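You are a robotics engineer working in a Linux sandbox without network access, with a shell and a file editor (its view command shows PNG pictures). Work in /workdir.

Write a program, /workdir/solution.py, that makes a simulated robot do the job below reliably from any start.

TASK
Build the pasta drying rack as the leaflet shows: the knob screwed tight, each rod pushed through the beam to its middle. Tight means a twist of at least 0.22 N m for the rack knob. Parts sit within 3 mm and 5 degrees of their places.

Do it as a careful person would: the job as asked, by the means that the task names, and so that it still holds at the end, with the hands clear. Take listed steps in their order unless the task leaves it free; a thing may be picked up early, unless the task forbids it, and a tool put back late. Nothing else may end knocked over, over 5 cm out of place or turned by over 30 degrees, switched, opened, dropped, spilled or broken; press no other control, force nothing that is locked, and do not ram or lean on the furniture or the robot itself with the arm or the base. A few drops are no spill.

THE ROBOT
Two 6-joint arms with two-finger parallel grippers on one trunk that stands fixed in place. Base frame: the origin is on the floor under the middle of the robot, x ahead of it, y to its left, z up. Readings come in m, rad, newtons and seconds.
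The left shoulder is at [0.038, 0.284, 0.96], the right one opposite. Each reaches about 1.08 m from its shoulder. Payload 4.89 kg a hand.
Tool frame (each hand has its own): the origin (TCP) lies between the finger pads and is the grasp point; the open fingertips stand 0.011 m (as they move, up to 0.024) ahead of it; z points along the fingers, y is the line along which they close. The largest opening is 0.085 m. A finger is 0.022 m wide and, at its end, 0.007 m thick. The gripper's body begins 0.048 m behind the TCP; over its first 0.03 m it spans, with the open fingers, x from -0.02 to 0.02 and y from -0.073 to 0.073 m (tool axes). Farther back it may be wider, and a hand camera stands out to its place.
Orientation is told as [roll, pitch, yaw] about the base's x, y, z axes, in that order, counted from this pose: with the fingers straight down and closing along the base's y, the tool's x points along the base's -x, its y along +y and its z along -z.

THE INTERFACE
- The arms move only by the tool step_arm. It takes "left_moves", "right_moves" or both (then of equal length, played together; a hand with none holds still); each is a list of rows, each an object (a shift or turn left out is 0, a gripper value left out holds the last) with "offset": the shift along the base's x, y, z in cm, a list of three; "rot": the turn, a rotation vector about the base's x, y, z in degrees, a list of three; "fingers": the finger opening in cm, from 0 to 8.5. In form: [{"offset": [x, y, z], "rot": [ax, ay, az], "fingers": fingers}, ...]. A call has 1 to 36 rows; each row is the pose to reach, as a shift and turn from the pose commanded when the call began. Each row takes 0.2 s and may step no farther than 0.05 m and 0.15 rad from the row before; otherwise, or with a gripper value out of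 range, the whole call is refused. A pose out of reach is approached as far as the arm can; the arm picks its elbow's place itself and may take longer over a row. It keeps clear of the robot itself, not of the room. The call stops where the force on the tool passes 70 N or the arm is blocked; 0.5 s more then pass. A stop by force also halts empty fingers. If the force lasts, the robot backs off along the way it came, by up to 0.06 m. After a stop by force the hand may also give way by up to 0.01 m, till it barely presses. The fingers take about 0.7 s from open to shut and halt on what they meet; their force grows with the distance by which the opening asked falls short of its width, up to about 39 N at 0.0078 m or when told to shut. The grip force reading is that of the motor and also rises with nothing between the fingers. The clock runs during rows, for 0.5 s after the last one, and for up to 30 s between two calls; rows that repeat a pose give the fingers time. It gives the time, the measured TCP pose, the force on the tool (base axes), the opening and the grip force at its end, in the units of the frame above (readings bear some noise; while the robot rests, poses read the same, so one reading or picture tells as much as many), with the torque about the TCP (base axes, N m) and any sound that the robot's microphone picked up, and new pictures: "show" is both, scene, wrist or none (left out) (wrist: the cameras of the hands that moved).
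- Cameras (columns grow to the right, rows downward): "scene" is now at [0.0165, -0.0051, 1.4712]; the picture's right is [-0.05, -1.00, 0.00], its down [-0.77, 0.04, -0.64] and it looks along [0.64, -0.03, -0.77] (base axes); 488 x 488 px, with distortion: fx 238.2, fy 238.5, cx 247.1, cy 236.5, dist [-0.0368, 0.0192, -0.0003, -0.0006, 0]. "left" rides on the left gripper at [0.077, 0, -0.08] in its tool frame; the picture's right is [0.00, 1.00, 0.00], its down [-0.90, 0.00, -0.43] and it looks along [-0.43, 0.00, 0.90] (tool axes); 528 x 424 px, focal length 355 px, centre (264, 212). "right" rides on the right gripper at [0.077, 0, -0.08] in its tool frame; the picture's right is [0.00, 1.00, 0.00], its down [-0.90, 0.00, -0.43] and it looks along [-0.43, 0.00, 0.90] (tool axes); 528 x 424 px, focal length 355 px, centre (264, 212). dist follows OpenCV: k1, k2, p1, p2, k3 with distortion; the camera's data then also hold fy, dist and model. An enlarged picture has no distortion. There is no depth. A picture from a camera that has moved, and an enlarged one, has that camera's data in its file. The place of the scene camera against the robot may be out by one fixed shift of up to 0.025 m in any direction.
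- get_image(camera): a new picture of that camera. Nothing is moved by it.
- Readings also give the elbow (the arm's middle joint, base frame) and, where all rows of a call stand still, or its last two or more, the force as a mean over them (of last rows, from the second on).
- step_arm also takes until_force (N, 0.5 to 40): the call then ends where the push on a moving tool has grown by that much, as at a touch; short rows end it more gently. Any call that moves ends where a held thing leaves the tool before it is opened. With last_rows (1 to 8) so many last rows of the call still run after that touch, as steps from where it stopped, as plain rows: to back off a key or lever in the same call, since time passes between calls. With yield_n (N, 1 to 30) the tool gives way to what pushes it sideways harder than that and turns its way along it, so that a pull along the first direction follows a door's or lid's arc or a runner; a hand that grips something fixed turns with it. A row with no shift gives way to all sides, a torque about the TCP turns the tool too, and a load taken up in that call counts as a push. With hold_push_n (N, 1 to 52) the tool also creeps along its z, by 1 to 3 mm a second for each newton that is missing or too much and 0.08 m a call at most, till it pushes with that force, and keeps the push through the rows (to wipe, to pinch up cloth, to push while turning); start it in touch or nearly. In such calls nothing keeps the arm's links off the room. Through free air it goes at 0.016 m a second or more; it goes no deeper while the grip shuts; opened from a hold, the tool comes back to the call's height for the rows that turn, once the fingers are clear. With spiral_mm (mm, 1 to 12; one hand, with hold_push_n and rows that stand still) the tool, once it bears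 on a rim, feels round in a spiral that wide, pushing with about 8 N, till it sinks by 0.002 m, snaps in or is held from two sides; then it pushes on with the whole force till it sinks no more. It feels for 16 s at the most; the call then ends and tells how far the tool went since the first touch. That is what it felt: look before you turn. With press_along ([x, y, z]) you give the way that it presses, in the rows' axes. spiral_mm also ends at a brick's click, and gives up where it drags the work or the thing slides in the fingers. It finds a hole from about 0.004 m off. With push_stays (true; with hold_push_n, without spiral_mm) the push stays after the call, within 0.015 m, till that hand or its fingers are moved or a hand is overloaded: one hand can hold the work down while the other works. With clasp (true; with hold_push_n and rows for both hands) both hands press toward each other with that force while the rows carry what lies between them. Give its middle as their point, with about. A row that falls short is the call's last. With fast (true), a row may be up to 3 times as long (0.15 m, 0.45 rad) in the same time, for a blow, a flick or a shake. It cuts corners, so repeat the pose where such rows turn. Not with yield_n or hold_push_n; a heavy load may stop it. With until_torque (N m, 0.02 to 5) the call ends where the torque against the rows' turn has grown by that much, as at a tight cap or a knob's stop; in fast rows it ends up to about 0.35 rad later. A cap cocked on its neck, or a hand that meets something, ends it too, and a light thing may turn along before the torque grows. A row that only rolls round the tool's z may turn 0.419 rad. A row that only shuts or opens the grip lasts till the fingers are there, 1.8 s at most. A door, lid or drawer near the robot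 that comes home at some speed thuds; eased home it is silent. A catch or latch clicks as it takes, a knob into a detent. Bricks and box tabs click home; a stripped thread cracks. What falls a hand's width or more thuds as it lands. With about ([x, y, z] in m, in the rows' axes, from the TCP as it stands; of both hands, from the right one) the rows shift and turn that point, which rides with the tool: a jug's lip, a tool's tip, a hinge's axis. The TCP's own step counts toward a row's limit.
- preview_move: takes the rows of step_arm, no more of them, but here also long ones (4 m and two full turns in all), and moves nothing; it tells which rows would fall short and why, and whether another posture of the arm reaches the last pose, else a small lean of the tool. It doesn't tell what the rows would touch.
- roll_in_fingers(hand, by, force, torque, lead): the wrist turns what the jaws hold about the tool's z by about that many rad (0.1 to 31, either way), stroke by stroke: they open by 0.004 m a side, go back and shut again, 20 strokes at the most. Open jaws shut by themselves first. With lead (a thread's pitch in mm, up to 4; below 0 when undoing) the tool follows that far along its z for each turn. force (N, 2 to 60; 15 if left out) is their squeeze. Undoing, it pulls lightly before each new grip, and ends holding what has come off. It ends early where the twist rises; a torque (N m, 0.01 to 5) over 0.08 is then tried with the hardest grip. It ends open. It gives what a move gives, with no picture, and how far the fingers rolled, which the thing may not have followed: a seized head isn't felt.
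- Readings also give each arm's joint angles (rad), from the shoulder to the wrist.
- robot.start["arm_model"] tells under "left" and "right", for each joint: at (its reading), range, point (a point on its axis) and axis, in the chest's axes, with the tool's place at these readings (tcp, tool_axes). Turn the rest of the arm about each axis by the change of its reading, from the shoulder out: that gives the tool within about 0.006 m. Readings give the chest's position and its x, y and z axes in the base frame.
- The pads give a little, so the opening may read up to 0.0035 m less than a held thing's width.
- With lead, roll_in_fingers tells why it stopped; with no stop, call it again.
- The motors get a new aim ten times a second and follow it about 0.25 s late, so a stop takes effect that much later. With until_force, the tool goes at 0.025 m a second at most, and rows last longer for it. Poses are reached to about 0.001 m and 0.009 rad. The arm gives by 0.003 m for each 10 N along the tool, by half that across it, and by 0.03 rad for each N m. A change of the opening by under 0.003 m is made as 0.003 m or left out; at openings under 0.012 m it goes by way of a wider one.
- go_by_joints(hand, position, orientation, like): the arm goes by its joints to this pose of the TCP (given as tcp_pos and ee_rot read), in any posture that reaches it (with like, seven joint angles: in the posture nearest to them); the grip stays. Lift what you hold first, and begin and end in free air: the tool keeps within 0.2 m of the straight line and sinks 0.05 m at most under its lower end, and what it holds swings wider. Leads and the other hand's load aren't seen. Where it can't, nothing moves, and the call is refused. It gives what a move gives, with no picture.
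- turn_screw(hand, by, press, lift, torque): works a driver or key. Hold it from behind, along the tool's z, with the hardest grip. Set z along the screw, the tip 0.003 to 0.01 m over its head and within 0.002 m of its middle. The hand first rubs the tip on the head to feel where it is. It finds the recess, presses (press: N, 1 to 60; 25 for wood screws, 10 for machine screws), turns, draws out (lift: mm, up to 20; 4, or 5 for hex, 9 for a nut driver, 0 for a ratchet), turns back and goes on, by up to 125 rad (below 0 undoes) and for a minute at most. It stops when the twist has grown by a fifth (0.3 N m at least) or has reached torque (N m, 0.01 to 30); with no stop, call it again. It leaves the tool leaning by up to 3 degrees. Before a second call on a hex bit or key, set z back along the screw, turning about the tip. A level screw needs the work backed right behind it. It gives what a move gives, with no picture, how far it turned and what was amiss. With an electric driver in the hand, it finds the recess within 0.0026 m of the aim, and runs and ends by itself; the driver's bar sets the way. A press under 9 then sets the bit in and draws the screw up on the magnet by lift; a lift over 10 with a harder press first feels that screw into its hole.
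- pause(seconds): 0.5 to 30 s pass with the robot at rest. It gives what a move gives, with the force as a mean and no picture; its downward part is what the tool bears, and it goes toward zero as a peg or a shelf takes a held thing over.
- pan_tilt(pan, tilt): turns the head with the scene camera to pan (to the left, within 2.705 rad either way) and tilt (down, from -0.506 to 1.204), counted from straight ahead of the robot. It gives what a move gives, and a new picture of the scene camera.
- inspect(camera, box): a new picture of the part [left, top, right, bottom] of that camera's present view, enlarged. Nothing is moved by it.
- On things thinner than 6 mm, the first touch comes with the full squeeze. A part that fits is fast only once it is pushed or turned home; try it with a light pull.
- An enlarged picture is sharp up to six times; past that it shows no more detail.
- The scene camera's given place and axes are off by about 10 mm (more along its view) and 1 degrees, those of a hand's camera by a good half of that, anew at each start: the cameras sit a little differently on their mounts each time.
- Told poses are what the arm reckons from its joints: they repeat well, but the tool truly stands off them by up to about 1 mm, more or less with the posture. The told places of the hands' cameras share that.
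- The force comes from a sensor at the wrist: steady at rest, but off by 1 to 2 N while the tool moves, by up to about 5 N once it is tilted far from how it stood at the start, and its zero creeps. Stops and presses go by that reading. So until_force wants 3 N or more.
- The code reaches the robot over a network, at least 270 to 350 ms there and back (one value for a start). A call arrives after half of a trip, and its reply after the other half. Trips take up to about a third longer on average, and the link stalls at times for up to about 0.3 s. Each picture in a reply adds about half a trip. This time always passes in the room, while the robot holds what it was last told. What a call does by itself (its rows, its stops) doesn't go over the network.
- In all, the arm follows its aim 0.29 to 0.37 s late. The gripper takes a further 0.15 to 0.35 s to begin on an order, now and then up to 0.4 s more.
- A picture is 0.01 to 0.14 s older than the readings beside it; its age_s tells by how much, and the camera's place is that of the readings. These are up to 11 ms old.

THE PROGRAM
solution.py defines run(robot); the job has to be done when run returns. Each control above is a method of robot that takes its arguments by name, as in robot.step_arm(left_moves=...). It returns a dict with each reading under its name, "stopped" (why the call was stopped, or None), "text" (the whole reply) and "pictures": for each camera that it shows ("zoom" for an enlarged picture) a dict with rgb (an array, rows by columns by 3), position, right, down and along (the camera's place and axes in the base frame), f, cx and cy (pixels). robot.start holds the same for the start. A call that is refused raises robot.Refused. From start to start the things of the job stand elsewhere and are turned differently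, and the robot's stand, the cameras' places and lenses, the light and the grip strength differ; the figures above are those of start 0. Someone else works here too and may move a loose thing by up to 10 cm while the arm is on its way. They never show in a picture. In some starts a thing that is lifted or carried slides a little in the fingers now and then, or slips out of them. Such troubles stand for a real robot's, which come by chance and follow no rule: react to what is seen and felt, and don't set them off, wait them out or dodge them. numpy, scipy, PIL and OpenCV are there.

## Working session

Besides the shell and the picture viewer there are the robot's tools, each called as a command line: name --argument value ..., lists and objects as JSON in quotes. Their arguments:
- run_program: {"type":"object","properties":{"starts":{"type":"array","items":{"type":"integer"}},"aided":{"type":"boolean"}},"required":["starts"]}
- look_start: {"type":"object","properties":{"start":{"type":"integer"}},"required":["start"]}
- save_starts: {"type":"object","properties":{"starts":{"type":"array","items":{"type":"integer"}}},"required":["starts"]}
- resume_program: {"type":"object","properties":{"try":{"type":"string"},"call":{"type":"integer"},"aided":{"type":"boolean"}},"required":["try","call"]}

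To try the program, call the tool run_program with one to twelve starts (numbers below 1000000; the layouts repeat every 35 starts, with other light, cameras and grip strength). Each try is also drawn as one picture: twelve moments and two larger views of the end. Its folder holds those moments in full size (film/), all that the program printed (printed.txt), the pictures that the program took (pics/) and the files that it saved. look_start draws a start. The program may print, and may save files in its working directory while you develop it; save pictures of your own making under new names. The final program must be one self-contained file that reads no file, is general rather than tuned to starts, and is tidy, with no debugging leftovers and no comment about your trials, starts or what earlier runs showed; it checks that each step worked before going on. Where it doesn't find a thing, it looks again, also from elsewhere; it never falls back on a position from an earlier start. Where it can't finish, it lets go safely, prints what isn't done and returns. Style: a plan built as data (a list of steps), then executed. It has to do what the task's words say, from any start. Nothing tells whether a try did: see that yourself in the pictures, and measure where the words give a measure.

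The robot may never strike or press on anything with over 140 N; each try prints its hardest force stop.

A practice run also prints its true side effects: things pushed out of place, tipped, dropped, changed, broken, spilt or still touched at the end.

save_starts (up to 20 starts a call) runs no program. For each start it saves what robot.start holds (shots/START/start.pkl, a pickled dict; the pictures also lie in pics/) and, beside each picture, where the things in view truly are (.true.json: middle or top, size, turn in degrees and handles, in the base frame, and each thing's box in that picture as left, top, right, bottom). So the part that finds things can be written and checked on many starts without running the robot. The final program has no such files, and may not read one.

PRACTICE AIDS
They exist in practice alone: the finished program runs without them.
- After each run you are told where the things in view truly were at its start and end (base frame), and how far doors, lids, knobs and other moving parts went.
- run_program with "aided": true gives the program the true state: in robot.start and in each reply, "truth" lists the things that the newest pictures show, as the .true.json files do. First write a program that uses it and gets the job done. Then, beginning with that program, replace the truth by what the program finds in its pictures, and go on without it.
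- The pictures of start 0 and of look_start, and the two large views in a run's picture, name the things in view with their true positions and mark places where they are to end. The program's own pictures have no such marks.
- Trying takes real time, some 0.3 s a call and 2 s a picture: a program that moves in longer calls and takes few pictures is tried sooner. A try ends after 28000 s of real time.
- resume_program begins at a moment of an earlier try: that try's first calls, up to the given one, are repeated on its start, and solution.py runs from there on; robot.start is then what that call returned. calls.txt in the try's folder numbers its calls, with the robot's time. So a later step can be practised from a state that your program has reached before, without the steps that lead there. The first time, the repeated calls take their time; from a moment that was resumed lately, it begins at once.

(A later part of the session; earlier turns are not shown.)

```bash
cd /workdir/dev; cat e_hand.py f_find.py
```

```text
class Trouble(Exception):
    """Something didn't go as it should."""


@dataclass(eq=False)
class Thing:
    kind: Kind
    pose: np.ndarray

    def blocks(self, grow=0.0):
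        return placed(self.pose, self.kind.blocks, grow)


def camera_pose(picture):
    axes = np.array([picture["right"], picture["down"], picture["along"]]).T
    return pose(picture["position"], Rotation.from_matrix(axes).as_matrix())


def steps_between(a, b, step):
    distance, angle = gap(a, b)
    count = int(max(distance / step, angle / min(6.0, 300 * step))) + 1
    return [between(a, b, (k + 1) / count) for k in range(count)]


class Hand:
    """One arm with its gripper and camera. Its poses count as the camera's told place has them."""

    def __init__(self, robot, readings, side):
        self.robot, self.readings, self.side = robot, readings, side
        self.arm = Arm(readings["arm_model"][side], readings["chest position"])
        self.lens, self.mount, self.offset, self.aim = None, NOMINAL_MOUNT, np.eye(4), self.told
        self.held = None      # the kind of thing in the fingers
        self.grip = None      # its pose in the tool's frame
        self.home = None      # the place that it was taken from
        self.way_out = None   # the pose to draw back to from close work
        self.steadying = False   # it holds the post of the rack

    def call(self, control, **arguments):
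        reply = getattr(self.robot, control)(**arguments)
        self.readings.update(reply)
        return reply

    def read(self, name):
        return np.array(self.readings[f"{self.side}_{name}"])

    @property
    def told(self):
        return pose(self.read("tcp_pos"), Rotation.from_euler("xyz", self.read("ee_rot")).as_matrix()) @ DOWN

    @property
    def tool(self):
        return self.told @ self.offset

    @property
    def target(self):
        return self.aim @ self.offset

    @property
    def opening(self):
        return float(np.clip(self.read("opening"), 0, OPEN))

    @property
    def angles(self):
        return self.read("joint angles")[self.arm.joints]

    def load(self, tool, grow=0.0):
        """The blocks of the held thing, with the tool at this pose."""
        return placed(tool @ self.grip, self.held.blocks, grow) if self.held else []

    def blocks(self, angles):
        """Blocks round this arm, for the other one to keep away from."""
        (tool,), (balls,) = self.arm.follow(angles[None])
        hand = [block((-0.045, -0.045, -0.25), (0.1, 0.045, -0.07)), block((-0.02, -0.075, -0.08), (0.02, 0.075, 0.024))]
        return [Block(pose(ball[:3]), np.full(3, 0.055)) for ball in balls] + placed(tool, hand)

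    def room(self, angles, opening, blocks, load=()):
        """How far the arm, the hand and its load keep from the blocks at each row of joint angles."""
        tools, arm = self.arm.follow(angles)
        hand = carried(tools, np.vstack([hand_balls(opening), *load]))
        apart = norm(hand[:, 5:, None, :3] - arm[:, None, :8, :3], axis=-1) - hand[:, 5:, None, 3]
        return np.minimum(clearance(np.concatenate([arm, hand], 1), blocks), apart.min((1, 2)) - 0.04)

    def effort(self, tools, opening, blocks, margin=0.002):
        """How awkward each of these poses is for the arm; endless where it lacks the reach or the room."""
        angles, _ = self.arm.solve(tools)
        slack = np.minimum(angles - self.arm.low, self.arm.high - angles).min(1)
        good = slack > 0.15
        if good.any():
            good[good] = self.room(angles[good], opening, blocks) > margin
        return np.where(good, 0.3 * np.abs(angles[:, 5]) + 2 * np.maximum(0.5 - slack, 0), np.inf)

    def play(self, tools, opening=None, **options):
        """Takes the tool through these poses, a row each. Returns why it stopped short, if it did."""
        for first in range(0, len(tools), 26):
            way = [tool @ inv(self.offset) for tool in tools[first:first + 26]]
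            rows = [{"offset": (100 * (to[:3, 3] - self.aim[:3, 3])).tolist(),
                     "rot": np.degrees(rotvec(to @ inv(self.aim))).tolist()} for to in way]
            if opening is not None:
                rows[0]["fingers"] = 100 * opening
            stopped = self.call("step_arm", **{f"{self.side}_moves": rows}, **options)["stopped"]
            if stopped:
                fine = [p for a, b in zip([self.aim] + way, way) for p in steps_between(a, b, 0.0002)]
                self.aim = min(fine, key=lambda p: norm(p[:3, 3] - self.read("tcp_pos")))
            else:
                self.aim = way[-1]
            distance, angle = gap(self.aim, self.told)
            if distance > 0.012 or angle > 4:
                self.aim, stopped = self.told, stopped or "fell short"
            self.check_load()
            if stopped:
                return stopped
        return None

    def straight(self, goal, step=0.02, rest=0, **options):
        return self.play(steps_between(self.target, goal, step) + [goal] * rest, **options)

    def glide(self, goal, step=0.02, rest=0, opening=None):
        """Goes straight to a pose through free air."""
        stopped = self.straight(goal, step, rest, opening=opening)
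        if stopped:
            raise Trouble(f"the {self.side} hand was stopped: {stopped}")

    def travel(self, goal, blocks, opening=None):
        """Goes to a pose by a way that keeps clear of the blocks."""
        (end,), (reached,) = self.arm.solve([goal])
        if not reached:
            raise Trouble(f"the {self.side} arm doesn't reach there")
        load = fill(self.load(np.eye(4)), 0.025) if self.held else ()
        widest = max(self.opening, opening or 0)
        start = self.angles
        least = self.room(np.array([start, end]), widest, blocks, load) - 0.002
        if least[1] < -0.005:
            raise Trouble(f"there is no room for the {self.side} hand")

        def spaced(a, b):
            return np.linspace(a, b, 2 + int(norm(b - a) / 0.02))

        def free(a, b):
            angles = spaced(a, b)
            needed = np.minimum(least[0] + 0.05 * norm(angles - start, axis=1), least[1] + 0.05 * norm(angles - end, axis=1))
            return (np.all((angles >= np.minimum(self.arm.low, start)) & (angles <= np.maximum(self.arm.high, start)))
                    and np.all(self.room(angles, widest, blocks, load) > np.minimum(needed, 0.03)))

        way = find_route(start, end, free)
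        if way is None:
            raise Trouble(f"the {self.side} arm finds no way")
        rows = []
        for a, b in zip(way, way[1:]):
            tools = self.arm.follow(spaced(a, b))[0]
            spans = np.array([gap(p, q) for p, q in zip(tools, tools[1:])]) / (0.035, 6.0)
            count = int(spans.max() * len(spans)) + 1
            rows += [*self.arm.follow(np.linspace(a, b, count + 1)[1:])[0], tools[-1]]
        self.way_out = None
        stopped = self.play(rows[:-2] + [goal] * 3, opening)
        self.aim = self.told
        if stopped:
            raise Trouble(f"the {self.side} arm was stopped on its way: {stopped}")

    def settle(self, goal, point, way):
        """Comes up to the goal along this way, and again with a better aim till this point of the tool is on its line."""
        for _ in range(4):
            self.play(steps_between(self.target, pose(-0.007 * way) @ goal, 0.02) + [pose(-0.0035 * way) @ goal, goal, goal])
            miss = apply(goal, point) - apply(self.tool, point)
            miss -= (miss @ way) * way
            if not 0.0003 < norm(miss) < 0.005:
                break
            self.aim = pose(-0.9 * miss) @ self.aim

    def set_fingers(self, opening):
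        self.call("step_arm", **{f"{self.side}_moves": [{"fingers": 100 * opening}]})

    def check_load(self):
        if self.held and self.opening < self.held.width - 0.006:
            name, self.held = self.held.name, None
            raise Trouble(f"the {name} slipped out of the fingers")

    def let_go(self, opening):
        """Opens the fingers and draws them back."""
        self.held, self.steadying, self.way_out = None, False, self.target @ shift(z=-0.06)
        self.set_fingers(opening)
        self.glide(self.way_out)

    def picture(self, box=None):
        if box is None:
            return self.call("get_image", camera=self.side)["pictures"][self.side]
        return self.call("inspect", camera=self.side, box=[int(b) for b in box])["pictures"]["zoom"]

    def calibrate(self):
        """Finds how the camera sits on the hand, from pictures of the empty fingers."""
        shots = []
        for opening, close_up in ((0.06, False), (0.04, True), (0.025, True), (OPEN, False)):
            self.call("step_arm", **{f"{self.side}_moves": [{"fingers": 100 * opening}] * 7})
            if not shots:
                self.lens = self.picture()
            height, width = self.lens["rgb"].shape[:2]
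            box = (width / 4, height / 2, 3 * width / 4, height) if close_up else None
            shots.append((self.picture(box) if shots else self.lens, self.opening))
        self.mount, support = find_mount(shots)
        return support > PLAUSIBLE

    def look(self, blocks=None):
        """A view from the hand's camera; if blocks are given, enlarged to just hold them."""
        box = None
        if blocks:
            whole = View(self.lens, self.tool @ self.mount)
            pixels = np.clip(whole.pixels(fill(blocks, 0.05)[:, :3]), 0, whole.size)
            share = np.clip(np.max((pixels.max(0) - pixels.min(0) + 12) / whole.size), 0.2, 1)
            corner = np.clip((pixels.max(0) + pixels.min(0) - share * whole.size) / 2, 0, (1 - share) * whole.size)
            box = np.r_[corner, corner + share * whole.size] if share < 0.9 else None
        picture = self.picture(box)
        tool = camera_pose(picture) @ inv(NOMINAL_MOUNT)
        self.offset = inv(self.told) @ tool
        return View(picture, tool @ self.mount, tool, placed(tool, finger_screens(self.opening)))

    def regard(self, *views):
        """Measures how the held thing sits in the fingers."""
        views = views or [self.look(self.load(self.tool, 0.006))]
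        slides = lattice((0.012, 0.0015), None, (0.012, 0.0015), None, (12, 1.5))
        fitted = track(moved(self.held.outline, self.grip), views, np.eye(4), (0.002, 0.0003, 0.002, 0.3, 2, 0.3), 0.002,
                       slides, [view.tool for view in views])
        if fitted.support > PLAUSIBLE:
            self.grip = fitted.pose @ self.grip
        return fitted.support > PLAUSIBLE


# ---------------------------------------------------------------- finding things on the table

CELL = 0.003
GRID = np.stack(np.meshgrid(np.arange(0.45, 1.16, CELL), np.arange(-0.75, 0.75, CELL), indexing="ij"), -1)


def corners(blocks):
    return fill(blocks, 1.0)[:, :3]


def plan_view(views, height):
    """How green each cell of the table's plan is at this height, most of all in the nearest view; NaN if unseen."""
    points = np.dstack([GRID, np.full(GRID.shape[:2], height)])
    total, weights = np.zeros((2, *GRID.shape[:2]))
    for view in views:
        red, green, blue = np.moveaxis(view.smooth, -1, 0)
        image = np.clip((green - np.maximum(red, blue)) / (green + red + 10), -0.01, 0.06)
        for screen in view.screens:
            box = corners([screen])
            if apply(inv(view.camera), box)[:, 2].min() > 0.005:
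                cv2.fillConvexPoly(image, cv2.convexHull(np.round(view.pixels(box)).astype(np.int32)), np.nan)
        seen = cv2.remap(image, view.pixels(points).astype(np.float32), None, cv2.INTER_LINEAR, borderValue=np.nan)
        weight = np.isfinite(seen) * norm(points - view.camera[:3, 3], axis=2) ** -12
        total, weights = total + weight * np.nan_to_num(seen), weights + weight
    return (total / np.where(weights > 0, weights, np.nan)).astype(np.float32)


def table_edges(views, top):
    """The lines (normal and offset) that bound the green table top."""
    green = plan_view(views, top)
    patches = cv2.connectedComponents(cv2.erode((green > 0.015).astype(np.uint8), np.ones((3, 3))))[1]
    sure = np.bincount(patches[green > 0.04], minlength=patches.max() + 1)
    sure[0] = 0
    return ConvexHull(GRID[(sure > 0.15 * sure.max())[patches]]).equations


def stencil(kind, yaw):
    """Weights that answer to the thing's footprint with bare table all round it."""
    half = int(norm(corners(kind.blocks)[:, :2], axis=1).max() / CELL) + 6
    cells = np.stack(np.meshgrid(*[CELL * np.arange(-half, half + 1)] * 2, indexing="ij"), -1) @ turn(Z, yaw)[:2, :2]
    if kind.period:
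        out = np.min([np.max(np.abs(cells - b.frame[:2, 3]) - b.half[:2], -1) for b in kind.blocks], 0)
    else:
        out = norm(cells, axis=-1) - kind.width / 2
    inside, around = np.clip(0.5 - out / CELL, 0, 1), np.clip(2 - np.abs(out - 0.009) / CELL, 0, 1)
    return (inside / inside.sum() - around / around.sum()).astype(np.float32) / 2


def likely_places(kind, views, level, edges, count):
    """The poses at which the plan view looks most like the thing, and how much."""
    height = level + kind.blocks[0].frame[2, 3] + 0.7 * kind.blocks[0].half[2]
    solid = np.nan_to_num(1 - 2 * np.clip(plan_view(views, height) / 0.05, 0, 1))
    on_table = np.max(GRID @ edges[:, :2].T + edges[:, 2], -1) < -0.015
    solid *= on_table
    yaws = np.arange(0, kind.period or 1, 2.5 if kind is ROD else 4)
    answers = np.stack([cv2.filter2D(solid, -1, stencil(kind, yaw), borderType=cv2.BORDER_CONSTANT) for yaw in yaws])
    best = answers.max(0) * on_table
    for _ in range(count):
        cell = np.unravel_index(best.argmax(), best.shape)
        at = pose((*GRID[cell], level)) @ turn(Z, yaws[answers[:, cell[0], cell[1]].argmax()])
        yield at, best[cell]
        local = (GRID - GRID[cell]) @ at[:2, :2]
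        best[np.all(np.abs(local) < np.maximum(0.7 * kind.blocks[0].half[:2], 0.015), -1)] = 0


def find(kind, views, top, edges, known, count):
    """Up to so many things of this kind that the views show beside the known ones."""
    screens = [b for thing in known if not (kind is ROD and thing.kind is REST) for b in thing.blocks(0.005)]
    views = [view.behind(screens) for view in views]
    freedom = (0.01, 0.01, 0.01 if kind in (BASE, ROD) else 0, 0, 0, 3 if kind.period else 0)
    ends = [np.eye(4)] + [shift(x=POST_TOP) @ turn(Z, 180)] * (kind is POST)
    level = top + (ROD_RADIUS + RAIL_TOP) / 2 if kind is ROD else top + kind.level
    candidates = []
    for at, likeness in likely_places(kind, views, level, edges, count + 3):
        view = max(views, key=lambda v: len(visible_outline(v, kind.outline, at)[0]) ** 2 / norm((v.camera - at)[:3, 3]))
        fitted = max((fit(kind.outline, [view], at @ end, freedom, 0.007) for end in ends),
                     key=lambda f: (f.support - 0.5) * f.count)
        if likeness > 0.4 and fitted.support > PLAUSIBLE:
            candidates.append((likeness * fitted.support, Thing(kind, fitted.pose)))
    found = []
    for _, thing in sorted(candidates, key=lambda entry: -entry[0]):
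        frame, half = thing.blocks()[0]
        axis = carried(frame, np.linspace(-1, 1, 21)[:, None] * (half[0], 0, 0, 0))
        if np.mean(clearance(axis[:, None], [b for other in known + found for b in other.blocks()]) < 0.003) < 0.4:
            found.append(thing)
    return found[:count]
```

```bash
cd /workdir/dev; cat g_bench.py
```

```text
# ---------------------------------------------------------------- the rack, and how its parts are held

@dataclass(eq=False)
class Seat:
    """A part's place in the rack. The rack's frame lies on top of the post, x along the beam."""
    kind: Kind
    pose: np.ndarray
    side: str = "left"   # the hand that brings the part
    entry: float = 0.0   # how far over its place the part meets the socket or the stud
    hover: float = 0.0   # how far over that it is aimed
    rest: float = 0.0    # how far over its place it comes to rest
    drop: float = 0.002  # from how far over that it may be let go

    def blocks(self, rack, grow=0.0):
        return placed(rack @ self.pose, self.kind.blocks, grow)


STUD, DECK = STUD_TOP - POST_TOP, BEAM_TOP - NOTCH_DEPTH
BASE_SEAT = Seat(BASE, shift(z=-POST_TOP - SOCKET_FLOOR))
POST_SEAT = Seat(POST, shift(z=-POST_TOP) @ turn(Y, -90), entry=BOSS_TOP - SOCKET_FLOOR, hover=0.012)
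BEAM_SEAT = Seat(BEAM, shift(z=-NOTCH_DEPTH), entry=STUD + NOTCH_DEPTH, hover=0.008)
SPACER_SEAT = Seat(SPACER, shift(z=DECK) @ turn(Z, 30), entry=STUD - DECK, hover=0.015, drop=0.012)
KNOB_SEAT = Seat(KNOB, shift(z=DECK + SPACER_TOP) @ turn(Z, 30), entry=STUD - DECK - SPACER_TOP, hover=0.015, rest=0.006)
ROD_SEATS = [Seat(ROD, shift(x, 0, HOLE_HEIGHT - NOTCH_DEPTH) @ turn(Z, 90), "right") for x in HOLES]
SEATS = [BASE_SEAT, POST_SEAT, BEAM_SEAT, SPACER_SEAT, KNOB_SEAT, *ROD_SEATS]

HOVER, LIFT, SIDE_STEP = 0.08, 0.06, 0.05
STEADY_HOLD = hand_pose((0, 0, -0.1), 0, -80)   # of the left hand on the post, under the beam
ROD_WAY = [(-0.04, 0.11), (-0.16, 0.06), (-0.16, -0.009), (-0.143, -0.009)]   # along and over the hole's axis


def before(seat):
    return SEATS[:SEATS.index(seat)]


def rack_outline(seats):
    """The edges near the top of the post, with these parts in their seats."""
    def crown_outline(eye):
        out = []
        for seat in seats:
            edges = moved(seat.kind.outline, seat.pose)(eye)
            others = [b for other in seats if other is not seat for b in other.blocks(np.eye(4), -0.0002)]
            out.append(edges[(edges[:, 2] > -0.03) & ~hidden(edges[:, :3], eye, others)])
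        return np.vstack(out)
    return crown_outline


def stations(seat, rack, tool):
    """The poses that the tool, at this pose on the part, passes on its way into the seat and out again."""
    home = rack @ seat.pose @ tool
    if seat.kind is ROD:
        way = [rack @ seat.pose @ shift(x, 0, z) @ tool for x, z in ROD_WAY]
    else:
        way = [shift(z=seat.entry + seat.hover) @ home @ shift(y=side * SIDE_STEP) for side in (1, -1)]
    return np.array(way + [home, home @ shift(z=-LIFT)])


Grasp = namedtuple("Grasp", "tool opening cost")


def grasps(kind, point, fingers, leans, yaws=(0,)):
    """Poses of the tool in a part's frame. fingers: how low their tips reach and their opening, from roomy to tight."""
    out = []
    for (rank, (floor, opening)), lean, yaw in product(enumerate(fingers), leans, yaws):
        tool = hand_pose(point, yaw, lean)
        balls = carried(tool, hand_balls(kind.width))
        tool = tool @ shift(z=(np.min(balls[:, 2] - balls[:, 3]) - floor) / -tool[2, 2])
        out.append(Grasp(tool, opening, 2 * rank + abs(lean) / 25))
    return out


LEANS = (0, -15, -28, 15, 30, 45)
ROLLS = {ROD: range(-40, 41, 10), POST: (0, 25, -25), BEAM: (0, 18, -18, 28, -28)}
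FINGERS = {BASE: [(0.0225, OPEN)], POST: [(-0.009, 0.045), (-0.003, 0.033)], BEAM: [(0.008, 0.045), (0.013, 0.034)],
           SPACER: [(0.001, 0.04), (0.001, 0.033)], KNOB: [(0.006, 0.05), (0.009, 0.042)],
           ROD: [(-0.0092, 0.028), (-0.0065, 0.022), (-0.004, 0.02)]}
TO_CARRY = {BASE: grasps(BASE, 0.028 * Z, FINGERS[BASE], LEANS[:-1]),
            POST: grasps(POST, 0.12 * X, FINGERS[POST], LEANS, (0, 180)),
            BEAM: grasps(BEAM, 0.02 * Z, FINGERS[BEAM], LEANS),
            SPACER: grasps(SPACER, 0.004 * Z, FINGERS[SPACER], LEANS),
            KNOB: grasps(KNOB, 0.016 * Z, FINGERS[KNOB], LEANS),
            ROD: grasps(ROD, 0 * X, FINGERS[ROD][-1:], LEANS)}
TO_BUILD = {POST: grasps(POST, 0.08 * X, FINGERS[POST][:1], (45,)),
            BEAM: grasps(BEAM, 0.02 * Z, FINGERS[BEAM], (0, -10)),
            SPACER: grasps(SPACER, 0.004 * Z, FINGERS[SPACER], (0, -15)),
            KNOB: grasps(KNOB, 0.016 * Z, FINGERS[KNOB], (0,)),
            ROD: grasps(ROD, -0.042 * X, FINGERS[ROD], (-25,))}


def spins(kind):
    """The turns under which a lying part can be taken, and what speaks against each.

    A long part that lies far off is taken with the hand leaning sideways; a square one then tips up as the fingers shut.
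    """
    middle, half = kind.blocks[0]
    turns, costs = [], []
    for yaw, roll in product(np.arange(0, 360, kind.period or 15), ROLLS.get(kind, [0])):
        tipped = np.abs(turn(X, roll)[2, :3]) @ half - half[2] if kind is not ROD else 0
        turns.append(shift(z=tipped) @ turn(Z, yaw) @ middle @ turn(X, roll) @ inv(middle))
        costs.append(abs(roll) / (25 if kind is ROD else 5))
    return np.array(turns), np.array(costs)


# ---------------------------------------------------------------- the work place

PARKS = {"left": hand_pose((0.5, 0.55, 1.1)), "right": hand_pose((0.5, -0.55, 1.1))}
FIRST_GUESS_OF_TOP = 0.74
FAR = 1.02   # nothing is put down beyond this, where the leaflet and other things stand


class Bench:
    """The two hands, and what is known of the table and the things on it."""

    def __init__(self, robot):
        readings = dict(robot.start)
        self.hands = {side: Hand(robot, readings, side) for side in PARKS}
        self.top, self.edges, self.back = FIRST_GUESS_OF_TOP, None, FAR + 0.04
        self.loose, self.built, self.rack = [], [], None

    def lying(self, kind):
        return [thing for thing in self.loose if thing.kind is kind]

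    def place(self, seat):
        return self.rack @ seat.pose

    def furniture(self):
        return [block((0.5, -1.2, 0.6), (1.5, 1.2, self.top - 0.004)), block((self.back, -1.2, 0.6), (1.5, 1.2, 1.3)),
                block((0.6, 0.7, 0.6), (1.5, 1.2, 1.0)), block((0.6, -0.8, 0.6), (1.5, -1.2, 1.0))]

    def blocks(self, without=None, grow=0.0):
        """The blocks of all loose and built parts but this one."""
        return ([b for thing in self.loose if thing is not without for b in thing.blocks(grow)]
                + [b for seat in self.built if seat is not without for b in seat.blocks(self.rack, grow)])

    def surroundings(self, thing):
        """What a hand has to keep clear of at a loose thing."""
        return self.furniture() + self.blocks(thing)

    def steadying_arm(self, rack):
        left = self.hands["left"]
        return left.blocks(left.arm.solve([rack @ STEADY_HOLD])[0][0])

    def surroundings_at(self, seat, thing, berth=0.015):
        """The same by the time that this seat's turn has come."""
        gone = {other.kind for other in before(seat) if other not in self.built} - {ROD}
        others = [b for other in self.loose if other is not thing and other.kind not in gone for b in other.blocks()]
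        rack = [b for other in before(seat) for b in other.blocks(self.rack, berth * (other is not BASE_SEAT))]
        return self.furniture() + others + rack + (self.steadying_arm(self.rack) if seat.kind is ROD else [])

    def go(self, side, tool, opening=None, unknown=0.0):
        """Brings a hand to a pose, with the other one out of the way; over unknown things of this height on the table."""
        (other,) = PARKS.keys() - {side}
        if not self.hands[other].steadying:
            self.park(other)
        self.travel(side, tool, opening, unknown)
        return self.hands[side]

    def travel(self, side, tool, opening=None, unknown=0.0):
        hand, (other,) = self.hands[side], [hand for hand in self.hands.values() if hand.side != side]
        if hand.steadying:
            hand.let_go(0.06)
        cover = [block((0.5, -1.2, 0.6), (1.5, 1.2, self.top + unknown))]
        hand.travel(tool, self.furniture() + cover + self.blocks() + other.blocks(other.angles), opening)

    def park(self, side):
        if gap(self.hands[side].tool, PARKS[side])[0] > 0.02:
            self.travel(side, PARKS[side], OPEN)

    def inside(self, points):
        """How far each set of points keeps within the table's edges."""
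        return -np.max(points[..., :2] @ self.edges[:, :2].T + self.edges[:, 2], (-1, -2))

    def take_stock(self, views):
        """Finds the base and all loose things in the views. Returns the names of those that are missing."""
        first = self.edges is None
        self.edges = table_edges(views, self.top)
        upper = [Thing(seat.kind, self.place(seat)) for seat in self.built[1:]]
        self.loose, missing = [], []
        for kind in (BASE, REST, BEAM, POST, ROD, KNOB, SPACER):
            wanted = 1 if kind in (BASE, REST) else sum(seat.kind is kind for seat in SEATS if seat not in self.built)
            found = find(kind, views, self.top, self.edges, upper + self.loose, wanted) if wanted else []
            if first and kind is BASE and found:
                self.top = found[0].pose[2, 3]
            for thing in found:
                levels = (ROD_RADIUS, RAIL_TOP) if kind is ROD else (kind.level,)
                thing.pose[2, 3] = min(self.top + np.array(levels), key=lambda z: abs(z - thing.pose[2, 3]))
                self.back = max(self.back, corners(thing.blocks())[:, 0].max() + 0.03)
            self.loose += found
            missing += [kind.name] * (len(found) < wanted and kind is not REST)
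        if self.built:
            for base in self.lying(BASE):
                self.loose.remove(base)
                distance, angle = gap(self.rack_on(base.pose), self.rack)
                if distance > 0.006 or angle > 3:
                    self.rack = self.rack_on(base.pose)
        return missing

    def rack_on(self, base):
        """The rack's frame over a base at this pose, turned as nearly as can be like the present one."""
        return min(base @ spins(BASE)[0] @ inv(BASE_SEAT.pose), key=lambda rack: gap(rack, self.rack)[1])


# ---------------------------------------------------------------- planning

Pick = namedtuple("Pick", "cost side thing spin grasp goal")


def efforts(hand, places, grasp, blocks):
    """For each of a part's poses: how awkward it is to take the part or to leave it there."""
    tools = places @ grasp.tool
    out = hand.effort(tools, grasp.opening, blocks)
    for further, opening in ((tools @ shift(z=-HOVER), OPEN), (shift(z=LIFT) @ tools, grasp.opening)):
        good = np.isfinite(out)
        if good.any():
            out[good] = np.maximum(out[good], hand.effort(further[good], opening, blocks))
    return out


def plan_take(bench, side, thing, grasp, blocks):
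    turns, costs = spins(thing.kind)
    costs = costs + grasp.cost + efforts(bench.hands[side], thing.pose @ turns, grasp, blocks)
    return Pick(costs.min(), side, thing, turns[costs.argmin()], grasp, None)


def cheapest(picks):
    return min((pick for pick in picks if np.isfinite(pick.cost)), key=lambda pick: pick.cost, default=None)


def grasps_into(bench, seat, rack):
    """The grasps with which the seat's hand gets its part into a rack that stands there."""
    blocks = bench.furniture() + [b for other in before(seat) for b in other.blocks(rack, -0.003)]
    return [grasp for grasp in TO_BUILD[seat.kind]
            if np.isfinite(bench.hands[seat.side].effort(stations(seat, rack, grasp.tool), grasp.opening, blocks, 0)).all()]


def workable(bench, rack):
    """Do the hands reach all that there is to do on a rack that stands there?"""
    holds = np.array([rack @ STEADY_HOLD @ shift(z=-back) for back in (0, HOVER)])
    return (np.isfinite(bench.hands["left"].effort(holds, OPEN, bench.furniture())).all()
            and all(grasps_into(bench, seat, rack) for seat in SEATS[1:]))


def plan_fetch(bench, seat):
    """The best way to take a part for this seat from where it lies, or None."""
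    usable = grasps_into(bench, seat, bench.rack)
    return cheapest(plan_take(bench, seat.side, thing, grasp, bench.surroundings_at(seat, thing))
                    for thing in bench.lying(seat.kind) for grasp in usable)


def free_spots(bench, kind, without, near):
    """Poses at which such a thing lies clear of all else and of the rack's site, and what speaks against each."""
    middle = kind.blocks[0].frame[0, 3] * X
    grid = lattice((0.21, 0.03), (0.6, 0.03), None, None, None, (180, 15 if kind.period else 30))
    spots = shift(0.8, 0, bench.top + kind.level) @ grid @ pose(-middle)
    ends = carried(spots, fill(kind.blocks, 1.0))
    inside = np.where(ends[..., 0].max(1) < FAR, bench.inside(ends), 0)
    spots, inside = spots[inside > 0.025], inside[inside > 0.025]
    site = BASE_SEAT.blocks(bench.rack) if kind is not BASE else []
    apart = clearance(carried(spots, fill(kind.blocks, 0.03)), bench.blocks(without) + site)
    away = norm((spots @ pose(middle))[:, :2, 3] - near[:2], axis=1)
    costs = 40 * np.maximum(0.06 - apart, 0) + 30 * np.maximum(0.06 - inside, 0) + 5 * away
    return spots[apart > 0.03], costs[apart > 0.03]


def plan_put(hand, grasp, goals, costs, blocks):
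    """The cost of the best of these goals for a thing that is held so, and that goal."""
    order = np.argsort(costs)[:np.count_nonzero(np.isfinite(costs))]
    if not len(order):
        return np.inf, None
    order = np.unique(order[(np.linspace(0, 1, 300) ** 2 * (len(order) - 1)).round().astype(int)])
    costs = costs[order] + efforts(hand, goals[order], grasp, blocks)
    return costs.min(), goals[order][costs.argmin()] if np.isfinite(costs.min()) else None


def plan_carry(bench, thing, goals, costs):
    """The best way to bring a thing to one of the goals, or None."""
    blocks = bench.surroundings(thing) + [b for seat in bench.built[1:] for b in seat.blocks(bench.rack, 0.015)]
    takes = [plan_take(bench, side, thing, grasp, blocks) for side in bench.hands for grasp in TO_CARRY[thing.kind]]
    best = None
    for take in sorted(takes, key=lambda pick: pick.cost):
        if np.isfinite(take.cost) and (best is None or take.cost + costs.min() < best.cost):
            cost, goal = plan_put(bench.hands[take.side], take.grasp, goals, costs, blocks)
            best = cheapest([take._replace(cost=take.cost + cost, goal=goal), *filter(None, [best])])
    return best


def plan_handy(bench, thing):
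    """A way to lay a part where its hand can take it for the rack; failing that, toward the middle of the table."""
    seat = next(seat for seat in SEATS if seat.kind is thing.kind and seat not in bench.built)
    spots, costs = free_spots(bench, thing.kind, thing, thing.blocks()[0].frame[:3, 3])
    for grasp in grasps_into(bench, seat, bench.rack)[:1] if len(spots) else []:
        handy = costs + efforts(bench.hands[seat.side], spots, grasp, bench.surroundings_at(seat, thing, 0.05))
        pick = plan_carry(bench, thing, spots, handy)
        if pick:
            return pick
    spots, costs = free_spots(bench, thing.kind, thing, bench.rack[:3, 3])
    costs[norm((spots - thing.pose)[:, :3, 3], axis=1) < 0.05] = np.inf
    return plan_carry(bench, thing, spots, costs) if len(spots) else None


def plan_rehouse(bench, thing):
    """A way to make a part handy or, where the fingers don't get at it, to move one of its neighbours."""
    neighbours = [other for other in bench.loose if other is not thing and other.kind not in (BASE, REST)
                  and clearance(fill(other.blocks()), thing.blocks()) < 0.03]
    return next(filter(None, (plan_handy(bench, part) for part in [thing] + neighbours)), None)
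```

```bash
cd /workdir/dev; cat h_steps.py
```

```text
# ---------------------------------------------------------------- handling

def locate(bench, hand, thing, rise=0.0005):
    """Measures a loose thing from close by."""
    view = hand.look(thing.blocks(0.01)).behind(bench.blocks(thing))
    tilt = 0.5 if thing.kind is ROD else 0
    fitted = track(thing.kind.outline, [view], thing.pose, (0.005, 0.005, rise, 0, tilt, 2 if thing.kind.period else 0), 0.005,
                   lattice((0.012, 0.002), (0.012, 0.002), None, None, None, (4, 1) if thing.kind.period else None))
    if min(fitted.support, fitted.weakest + 0.2) < PLAUSIBLE:
        raise Trouble(f"the {thing.kind.name} isn't where it lay")
    thing.pose = fitted.pose


def close_on(hand, kind, place, grasp):
    """Lowers the fingers round a part and shuts them."""
    tool = place @ grasp.tool
    hand.way_out = tool @ shift(z=-LIFT)
    hand.glide(tool @ shift(z=-0.035), opening=grasp.opening)
    if hand.straight(tool, rest=2, until_force=6):
        if gap(hand.tool, tool)[0] > 0.004:
            raise Trouble(f"the fingers met something on their way to the {kind.name}")
        hand.glide(hand.target @ shift(z=-0.001))
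    hand.set_fingers(0)
    if abs(hand.opening - kind.width) > 0.003:
        hand.set_fingers(grasp.opening)
        raise Trouble(f"the fingers missed the {kind.name}")
    miss = (inv(tool) @ hand.tool)[:3, 3]
    hand.held, hand.grip, hand.home = kind, shift(-miss[0], 0, -miss[2]) @ inv(grasp.tool), place


def take(bench, pick):
    """Looks at a thing and picks it up, unless it lies too far off for the grasp that was planned."""
    thing, planned = pick.thing, pick.thing.pose
    hand = bench.go(pick.side, planned @ pick.spin @ pick.grasp.tool @ shift(z=-HOVER), OPEN)
    locate(bench, hand, thing, 0.002 if thing.kind is ROD else 0.0005)
    distance, angle = gap(planned, thing.pose)
    if distance > 0.008 or angle > 4:
        return False
    close_on(hand, thing.kind, thing.pose @ pick.spin, pick.grasp)
    bench.loose.remove(thing)
    hand.way_out = shift(z=LIFT) @ hand.target
    hand.glide(hand.way_out, 0.012)
    return True


def put(bench, side, place, opening):
    """Sets the held thing down."""
    def tool(height):
        return shift(z=height) @ place @ inv(hand.grip)

    hand = bench.hands[side]
    bench.go(side, tool(0.05))
    hand.regard()
    hand.way_out = tool(0.05)
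    if not hand.straight(tool(0.012), until_force=6):
        hand.straight(tool(-0.01), 0.002, until_force=4)
    bench.loose.append(Thing(hand.held, place))
    if (hand.tool @ hand.grip)[2, 3] > place[2, 3] + 0.012:
        raise Trouble(f"something lies where the {hand.held.name} is to go")
    hand.let_go(opening)


def carry(bench, pick):
    for side in PARKS.keys() - {pick.side}:
        bench.park(side)
    if take(bench, pick):
        put(bench, pick.side, pick.goal, pick.grasp.opening)


def rehouse(bench, things):
    pick = next(filter(None, (plan_rehouse(bench, thing) for thing in things)), None)
    if not pick:
        raise Trouble(f"neither hand can move the {things[0].kind.name}")
    carry(bench, pick)


def fetch(bench, seat):
    """Takes a part for this seat. Returns the grasp, or None if it first had to be moved or seen anew."""
    if not grasps_into(bench, seat, bench.rack):
        raise Trouble("the rack stands out of reach")
    pick = plan_fetch(bench, seat)
    if not pick:
        return rehouse(bench, bench.lying(seat.kind))
    if seat.kind is ROD:
        steady_rack(bench)
    return pick.grasp if take(bench, pick) else None


def regard(hand, *views):
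    if not hand.regard(*views):
        raise Trouble(f"the {hand.held.name} isn't to be seen in the fingers")


def sight(bench, hand, over, outline, guess):
    """Measures something on top of the rack from both sides of a pose of the tool."""
    views = []
    for side in (1, -1):
        hand.glide(over @ shift(y=side * SIDE_STEP), rest=3)
        view = hand.look(placed(bench.rack, [upright_block(0.025, 0.025, -0.015, 0.065)]))
        views.append(view.behind(hand.load(view.tool, 0.001)))
    fitted = track(outline, views, guess, (0.003, 0.003, 0.003, 0.2, 0.2, 1), 0.003, lattice(*[(0.012, 0.0015)] * 3))
    if fitted.support < PLAUSIBLE:
        raise Trouble("the top of the rack doesn't look as it should")
    return fitted.pose


def aim_at_socket(bench, hand, over):
    hand.glide(over, rest=3)
    views = [hand.look(), hand.look(placed(bench.place(POST_SEAT), [lying_block(0.015, 0.03, 0.06)]))]
    regard(hand, *views)
    fitted = track(BASE.outline, [view.behind(hand.load(view.tool, 0.001)) for view in views], bench.place(BASE_SEAT),
                   (0.003, 0.003, 0.002, 0.2, 0.2, 1), 0.003, lattice((0.012, 0.002), (0.012, 0.002)))
    if fitted.support < PLAUSIBLE:
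        raise Trouble("the base isn't where it stood")
    bench.rack = fitted.pose @ inv(BASE_SEAT.pose)


def aim_at_stud(bench, hand, over):
    bench.rack = sight(bench, hand, over, rack_outline(bench.built), bench.rack)
    hand.glide(over, rest=2)
    regard(hand)


def lower(bench, seat):
    """Brings the held part over its seat and lowers it till it is home; where it catches, it aims anew."""
    def tool(height, aside=(0, 0)):
        return bench.rack @ shift(*aside, height) @ seat.pose @ inv(hand.grip)

    def height():
        return (inv(bench.rack) @ hand.tool @ hand.grip - seat.pose)[2, 3]

    hand, over = bench.hands[seat.side], seat.entry + seat.hover
    bench.go(seat.side, tool(over + 0.03) if seat is POST_SEAT else tool(over) @ shift(0, SIDE_STEP, -0.005))
    regard(hand)
    for aside in 0.001 * np.array([(0, 0), (0, 0), (1, 0), (-1, 0), (0, 1), (0, -1)]):
        (aim_at_socket if seat is POST_SEAT else aim_at_stud)(bench, hand, tool(over))
        hand.way_out = tool(over)
        hand.settle(tool(seat.entry + 0.003, aside), hand.grip[:3, 3], -Z)
        hand.straight(tool(-0.005, aside), 0.003, until_force=5)
        if seat.rest + 0.0015 < height() < seat.entry - 0.01:
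            hand.straight(tool(-0.008, aside), 0.002, until_force=12)
        if seat is BEAM_SEAT:
            hand.regard(hand.look().behind(POST_SEAT.blocks(bench.rack, 0.002)[1:]))
        if height() < seat.rest + seat.drop:
            return
        hand.glide(tool(over), 0.005)
    raise Trouble(f"the {seat.kind.name} doesn't go home")


def run_down(hand):
    """Screws the knob down till the twist rises, and draws the fingers back."""
    hand.held = None
    for _ in range(4):
        if hand.call("roll_in_fingers", hand=hand.side, by=25, lead=1.0, force=15, torque=0.08)["stopped"]:
            break
    hand.aim = hand.told
    hand.let_go(0.055)


TIGHT = 0.33   # N m; half as much again as is asked for
STEADYING_PUSH = 15   # N; keeps the rack from turning on the table


def wring(hand):
    """Turns the gripped knob in small steps till the twist says that it is tight."""
    def step(degrees, push=STEADYING_PUSH):
        hand.call("step_arm", **{f"{hand.side}_moves": [{"rot": [0, 0, -degrees]}] * 3}, hold_push_n=push)
        return float(hand.read("torque")[2])

    zero = (step(0) + step(0)) / 2
    twists, turned = [0.0, 0.0], 0.0
    while np.mean(twists[-2:]) < TIGHT and turned < 75:
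        degrees = float(np.clip((TIGHT - max(twists)) / 0.03, 1.5, 8))
        turned += degrees
        twists.append(step(degrees) - zero)
    step(-1.5, 1)
    hand.aim = hand.told
    return np.mean(twists[-2:]) >= TIGHT


def find_beam(bench, view, freedom=(0.005, 0.005, 0.002, 0.5, 0.5, 2), reach=0.005):
    view = view.behind([b for seat in bench.built[3:] for b in seat.blocks(bench.rack, 0.001)])
    moves = lattice(*[(4 * spread, 0.002) if spread else None for spread in freedom[:2]], None, None, None, (3 * freedom[5], 1.5))
    fitted = track(BEAM.outline, [view], bench.place(BEAM_SEAT), freedom, reach, moves)
    if fitted.support < PLAUSIBLE:
        raise Trouble("the beam isn't where it was")
    bench.rack = fitted.pose @ inv(BEAM_SEAT.pose)


def steady_rack(bench):
    """The left hand takes hold of the post, so that the rack doesn't give way to the rods."""
    if bench.hands["left"].steadying:
        return
    find_beam(bench, bench.go("left", bench.rack @ hand_pose((0, 0, 0.15)), OPEN).look())
    hold = bench.rack @ STEADY_HOLD
    hand = bench.go("left", hold @ shift(z=-HOVER), 0.06)
    hand.way_out = hand.target
    if hand.straight(hold, 0.005, rest=2, until_force=3):
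        raise Trouble("the fingers met something on their way to the post")
    hand.steadying = True
    hand.set_fingers(0)
    if abs(hand.opening - POST.width) > 0.003:
        raise Trouble("the fingers missed the post")


def thread(bench, seat):
    """Aims the held rod at its hole and pushes it through to its middle."""
    def tool(along, up=0.0):
        return bench.place(seat) @ shift(along, 0, up) @ inv(hand.grip)

    hand, touch = bench.hands[seat.side], -ROD_HALF - BEAM_SIDE
    for _ in range(4):
        bench.go(seat.side, tool(*ROD_WAY[0]))
        above = hand.look()
        regard(hand, above)
        find_beam(bench, above.behind(hand.load(above.tool, 0.001)))
        hand.glide(tool(*ROD_WAY[1]))
        hand.way_out = tool(ROD_WAY[2][0])
        hand.glide(tool(*ROD_WAY[2]))
        hand.glide(tool(*ROD_WAY[3]), rest=2)
        near = hand.look(placed(bench.place(seat), [block((-0.04, -0.015, -0.015), (0, 0.015, 0.015))]))
        if hand.regard(above, near):
            find_beam(bench, near.behind(hand.load(near.tool, 0.0005)), (0.002, 0, 0.002, 0, 0, 0), 0.002)
            hand.settle(tool(touch - 0.004), apply(hand.grip, ROD_HALF * X), bench.place(seat)[:3, 0])
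            if not hand.straight(tool(touch + 0.012), 0.003, until_force=5):
                hand.straight(tool(0), 0.005, rest=2, until_force=10)
                if gap(hand.tool, tool(0))[0] < 0.008:
                    return
        hand.glide(hand.way_out, 0.008)
    raise Trouble("the rod doesn't go into its hole")


def rod_offsets(bench, seats, lookout):
    """How far each of these rods stands off its middle."""
    view = bench.go("right", lookout @ TO_BUILD[ROD][0].tool, OPEN).look()
    find_beam(bench, view)
    offsets = []
    for seat in seats:
        fitted = track(ROD.outline, [view.behind(bench.blocks(seat))], bench.place(seat), (0.01, 0.0003, 0.0003, 0, 0.3, 0.5),
                       0.003, lattice((0.06, 0.002)))
        if fitted.support < PLAUSIBLE:
            bench.built.remove(seat)
            raise Trouble("a rod isn't in its hole")
        offsets.append((inv(bench.place(seat)) @ fitted.pose)[0, 3])
    return offsets


def centre(bench, seat, offset):
    """Slides a rod in its hole by what it is off its middle."""
    steady_rack(bench)
    grasp, place = TO_BUILD[ROD][0], bench.place(seat) @ shift(x=min(offset, 0))
    hand = bench.go(seat.side, place @ grasp.tool @ shift(z=-HOVER), grasp.opening)
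    close_on(hand, ROD, place, grasp)
    hand.held = None
    hand.straight(place @ shift(x=-offset) @ inv(hand.grip), 0.002, rest=2, until_force=10)
    hand.let_go(grasp.opening)


# ---------------------------------------------------------------- the steps
# Each returns True once it has found its work done; else it is called again.

CLUTTER = 0.05   # the height of loose things, for as long as their places aren't known
LOOKOUTS = [[("right", (0.76, -0.33, 1.14), 0, 0), ("left", (0.76, 0.33, 1.14), 0, 0), ("left", (0.72, 0.03, 1.14), 0, 0)],
            [("left", (0.6, 0.3, 1.14), -20, 0), ("left", (0.85, 0.35, 1.1), -40, -10),
             ("right", (0.6, -0.25, 1.14), 20, 0), ("right", (0.85, -0.2, 1.12), 40, -10)]]
OFF_MIDDLE = 0.0015


def free_hands(bench):
    """Draws back from close work and lays down what is still held."""
    for side in ("right", "left"):
        hand = bench.hands[side]
        if hand.steadying:
            hand.let_go(0.06)
        way_out, hand.way_out = hand.way_out, None
        if hand.held:
            hand.set_fingers(0)
            hand.check_load()
        if way_out is not None:
            hand.straight(way_out, 0.008)
        if hand.held:
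            place, hand.home = hand.home, None
            opening = min(OPEN, hand.held.width + 0.014)
            if place is None:
                spots, costs = free_spots(bench, hand.held, None, hand.tool[:3, 3])
                place = plan_put(hand, Grasp(shift(z=0.012) @ inv(hand.grip), opening, 0), spots, costs, bench.surroundings(None))[1]
            if place is None:
                raise Trouble(f"there is no place to lay the {hand.held.name} down")
            put(bench, side, place, opening)
    return True


def calibrate(bench, side):
    y = np.sign(PARKS[side][1, 3])
    places = [hand_pose((0.7, 0.5 * y, 0.9), 0, 20), hand_pose((0.65, 0.25 * y, 0.9), 0, 20), hand_pose((0.45, 0.4 * y, 1.0), 0, 20)]
    if not any(bench.go(side, tool, unknown=CLUTTER).calibrate() for tool in places):
        raise Trouble(f"the {side} camera doesn't make out its fingers")
    return True


def survey(bench):
    if POST_SEAT not in bench.built:
        bench.built = []
    views = []
    for lookouts in LOOKOUTS:
        views += [bench.go(side, hand_pose(*view), OPEN, CLUTTER).look() for side, *view in lookouts]
        missing = bench.take_stock(views)
        if not missing:
            return True
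    raise Trouble(f"not to be found: {', '.join(missing)}")


def gauge(bench):
    (base,) = bench.lying(BASE)
    pick = cheapest(plan_take(bench, side, base, grasp, bench.surroundings(base)) for side in PARKS for grasp in TO_CARRY[BASE])
    if not pick:
        raise Trouble("neither hand reaches the base")
    locate(bench, bench.go(pick.side, base.pose @ pick.spin @ pick.grasp.tool @ shift(z=-HOVER), OPEN), base, 0.005)
    change, bench.top = base.pose[2, 3] - bench.top, base.pose[2, 3]
    for thing in bench.loose:
        if thing is not base:
            thing.pose = shift(z=change) @ thing.pose
    return True


def choose_site(bench):
    """Where the left hand reaches the top of the rack and the right one its holes: where the base is, if that will do."""
    def good(site):
        return workable(bench, site @ inv(BASE_SEAT.pose))

    if bench.built:
        return True
    (base,) = bench.lying(BASE)
    grid = lattice((0.09, 0.015), (0.15, 0.015), None, None, None, (30, 10))
    costs = norm(grid[:, :3, 3], axis=1) / 0.05 + np.abs(grid[:, 1, 0]) * 3
    sites = shift(0.76, 0.06, bench.top) @ grid[np.argsort(costs)] @ turn(Z, -45)
    footprints = carried(sites, fill(BASE.blocks, 0.03))
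    fixed = [b for thing in bench.lying(REST) + bench.lying(ROD) for b in thing.blocks()]
    sites = sites[(bench.inside(footprints) > 0) & (clearance(footprints, fixed) > 0.03)]
    here = [site for site in base.pose @ spins(BASE)[0] if abs(wrap(heading(site[:, 0]) + 45)) < 35 and good(site)]
    site = next(iter(here), None) if here else next((s for s in sites if good(shift(x=0.01) @ s) and good(s)), None)
    if site is None:
        raise Trouble("there is no site for the rack within reach")
    bench.rack = site @ inv(BASE_SEAT.pose)
    return True


def on_site(bench):
    return bench.built or gap(bench.rack_on(bench.lying(BASE)[0].pose), bench.rack)[0] < 0.008


def clear_site(bench):
    in_the_way = [thing for thing in bench.loose if thing.kind not in (BASE, REST)
                  and clearance(fill(thing.blocks()), BASE_SEAT.blocks(bench.rack)) < 0.02]
    if on_site(bench) or not in_the_way:
        return True
    rehouse(bench, in_the_way)
    return False


def place_base(bench):
    if bench.built:
        return True
    if not on_site(bench):
        (base,) = bench.lying(BASE)
        pick = plan_carry(bench, base, bench.place(BASE_SEAT) @ spins(BASE)[0], np.zeros(4))
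        if not pick:
            spots, costs = free_spots(bench, BASE, base, bench.rack[:3, 3])
            pick = plan_carry(bench, base, spots, costs) if len(spots) else None
        if not pick:
            raise Trouble("neither hand can move the base")
        carry(bench, pick)
        locate(bench, bench.hands[pick.side], bench.lying(BASE)[0])
        return False
    (base,) = bench.lying(BASE)
    bench.loose.remove(base)
    bench.rack, bench.built = bench.rack_on(base.pose), [BASE_SEAT]
    return True


def lay_out(bench):
    """Lays the parts for the post and its top where the left hand can take them beside the growing rack."""
    awkward = [thing for seat in before(ROD_SEATS[0]) if seat not in bench.built and not plan_fetch(bench, seat)
               for thing in bench.lying(seat.kind)]
    pick = next(filter(None, (plan_rehouse(bench, thing) for thing in awkward)), None)
    if pick:
        carry(bench, pick)
    return not pick


def mount(bench, seat):
    grasp, hand = fetch(bench, seat), bench.hands[seat.side]
    if not grasp:
        return False
    lower(bench, seat)
    bench.built.append(seat)
    if seat is KNOB_SEAT and norm(hand.grip[:2, 3]) < 0.001 and norm(hand.grip[:2, 2]) < 0.03:
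        run_down(hand)
    else:
        hand.let_go(grasp.opening + 0.008)
    return True


def tighten(bench, seat):
    grasp = TO_BUILD[KNOB][0]
    over = shift(z=0.035) @ bench.place(seat) @ grasp.tool
    hand = bench.go(seat.side, over @ shift(y=SIDE_STEP), OPEN)
    knob = pose(sight(bench, hand, over, KNOB.outline, bench.place(seat))[:3, 3], bench.place(seat)[:3, :3])
    hand.glide(over)
    close_on(hand, KNOB, knob, grasp)
    if knob[2, 3] > bench.place(seat)[2, 3] + 0.0025:
        run_down(hand)
        return False
    hand.held = None
    tight = wring(hand)
    hand.let_go(grasp.opening)
    return tight


def push_rod(bench, seat):
    if seat not in bench.built:
        grasp = fetch(bench, seat)
        if not grasp:
            return False
        thread(bench, seat)
        bench.built.append(seat)
        bench.hands[seat.side].let_go(grasp.opening)
    (offset,) = rod_offsets(bench, [seat], bench.place(seat) @ shift(ROD_WAY[0][0], 0, ROD_WAY[0][1]))
    if abs(offset) > OFF_MIDDLE:
        centre(bench, seat, offset)
    return abs(offset) <= OFF_MIDDLE


def check_rods(bench):
    doubtful = [seat for seat in ROD_SEATS if seat not in bench.built]
    if not doubtful:
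        offsets = rod_offsets(bench, ROD_SEATS, bench.rack @ turn(Z, 90) @ shift(-0.06, 0, 0.16))
        doubtful = [seat for seat, offset in zip(ROD_SEATS, offsets) if abs(offset) > OFF_MIDDLE + 0.0005]
    return all([push_rod(bench, seat) for seat in doubtful])


def park(bench):
    for side in ("right", "left"):
        bench.park(side)
    return True


# ---------------------------------------------------------------- the plan

Step = namedtuple("Step", "title action arguments renewed", defaults=((), False))   # renewed: done anew after any trouble

PLAN = [
    Step("free the hands", free_hands, renewed=True),
    Step("find how the left camera sits", calibrate, ["left"]),
    Step("find how the right camera sits", calibrate, ["right"]),
    Step("find the parts", survey, renewed=True),
    Step("measure the table's height", gauge),
    Step("choose a site for the rack", choose_site, renewed=True),
    Step("clear the site", clear_site, renewed=True),
    Step("set the base on the site", place_base, renewed=True),
    Step("lay the parts ready", lay_out, renewed=True),
    Step("stand the post in the socket", mount, [POST_SEAT]),
    Step("lay the beam on the post", mount, [BEAM_SEAT]),
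    Step("put the spacer ring on the stud", mount, [SPACER_SEAT]),
    Step("screw the knob on", mount, [KNOB_SEAT]),
    Step("tighten the knob", tighten, [KNOB_SEAT]),
    *[Step(f"push the {which} {pair} rod to its middle", push_rod, [seat])
      for (pair, which), seat in zip(product(("inner", "middle", "outer"), ("first", "second")), ROD_SEATS)],
    Step("check all rods", check_rods),
    Step("take the hands away", park),
]
ROUNDS, PATIENCE = 8, 12   # calls of one step; troubles in all


def attempt(robot, bench, step):
    try:
        if any(step.action(bench, *step.arguments) for _ in range(ROUNDS)):
            return True
        print(f"{step.title}: it doesn't come right")
    except (Trouble, robot.Refused) as trouble:
        print(f"{step.title}: {trouble}")
    return False


def run(robot):
    bench, todo, troubles = Bench(robot), list(PLAN), 0
    while todo and troubles < PATIENCE:
        if attempt(robot, bench, todo[0]):
            todo.pop(0)
        else:
            troubles += 1
            todo = [step for step in PLAN if step in todo or step.renewed]
    if not todo:
        print("The rack is built.")
        return
    for step in (PLAN[0], PLAN[-1]):
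        any(attempt(robot, bench, step) for _ in range(3))
    print("Not done:", "; ".join(step.title for step in todo if not step.renewed))
```

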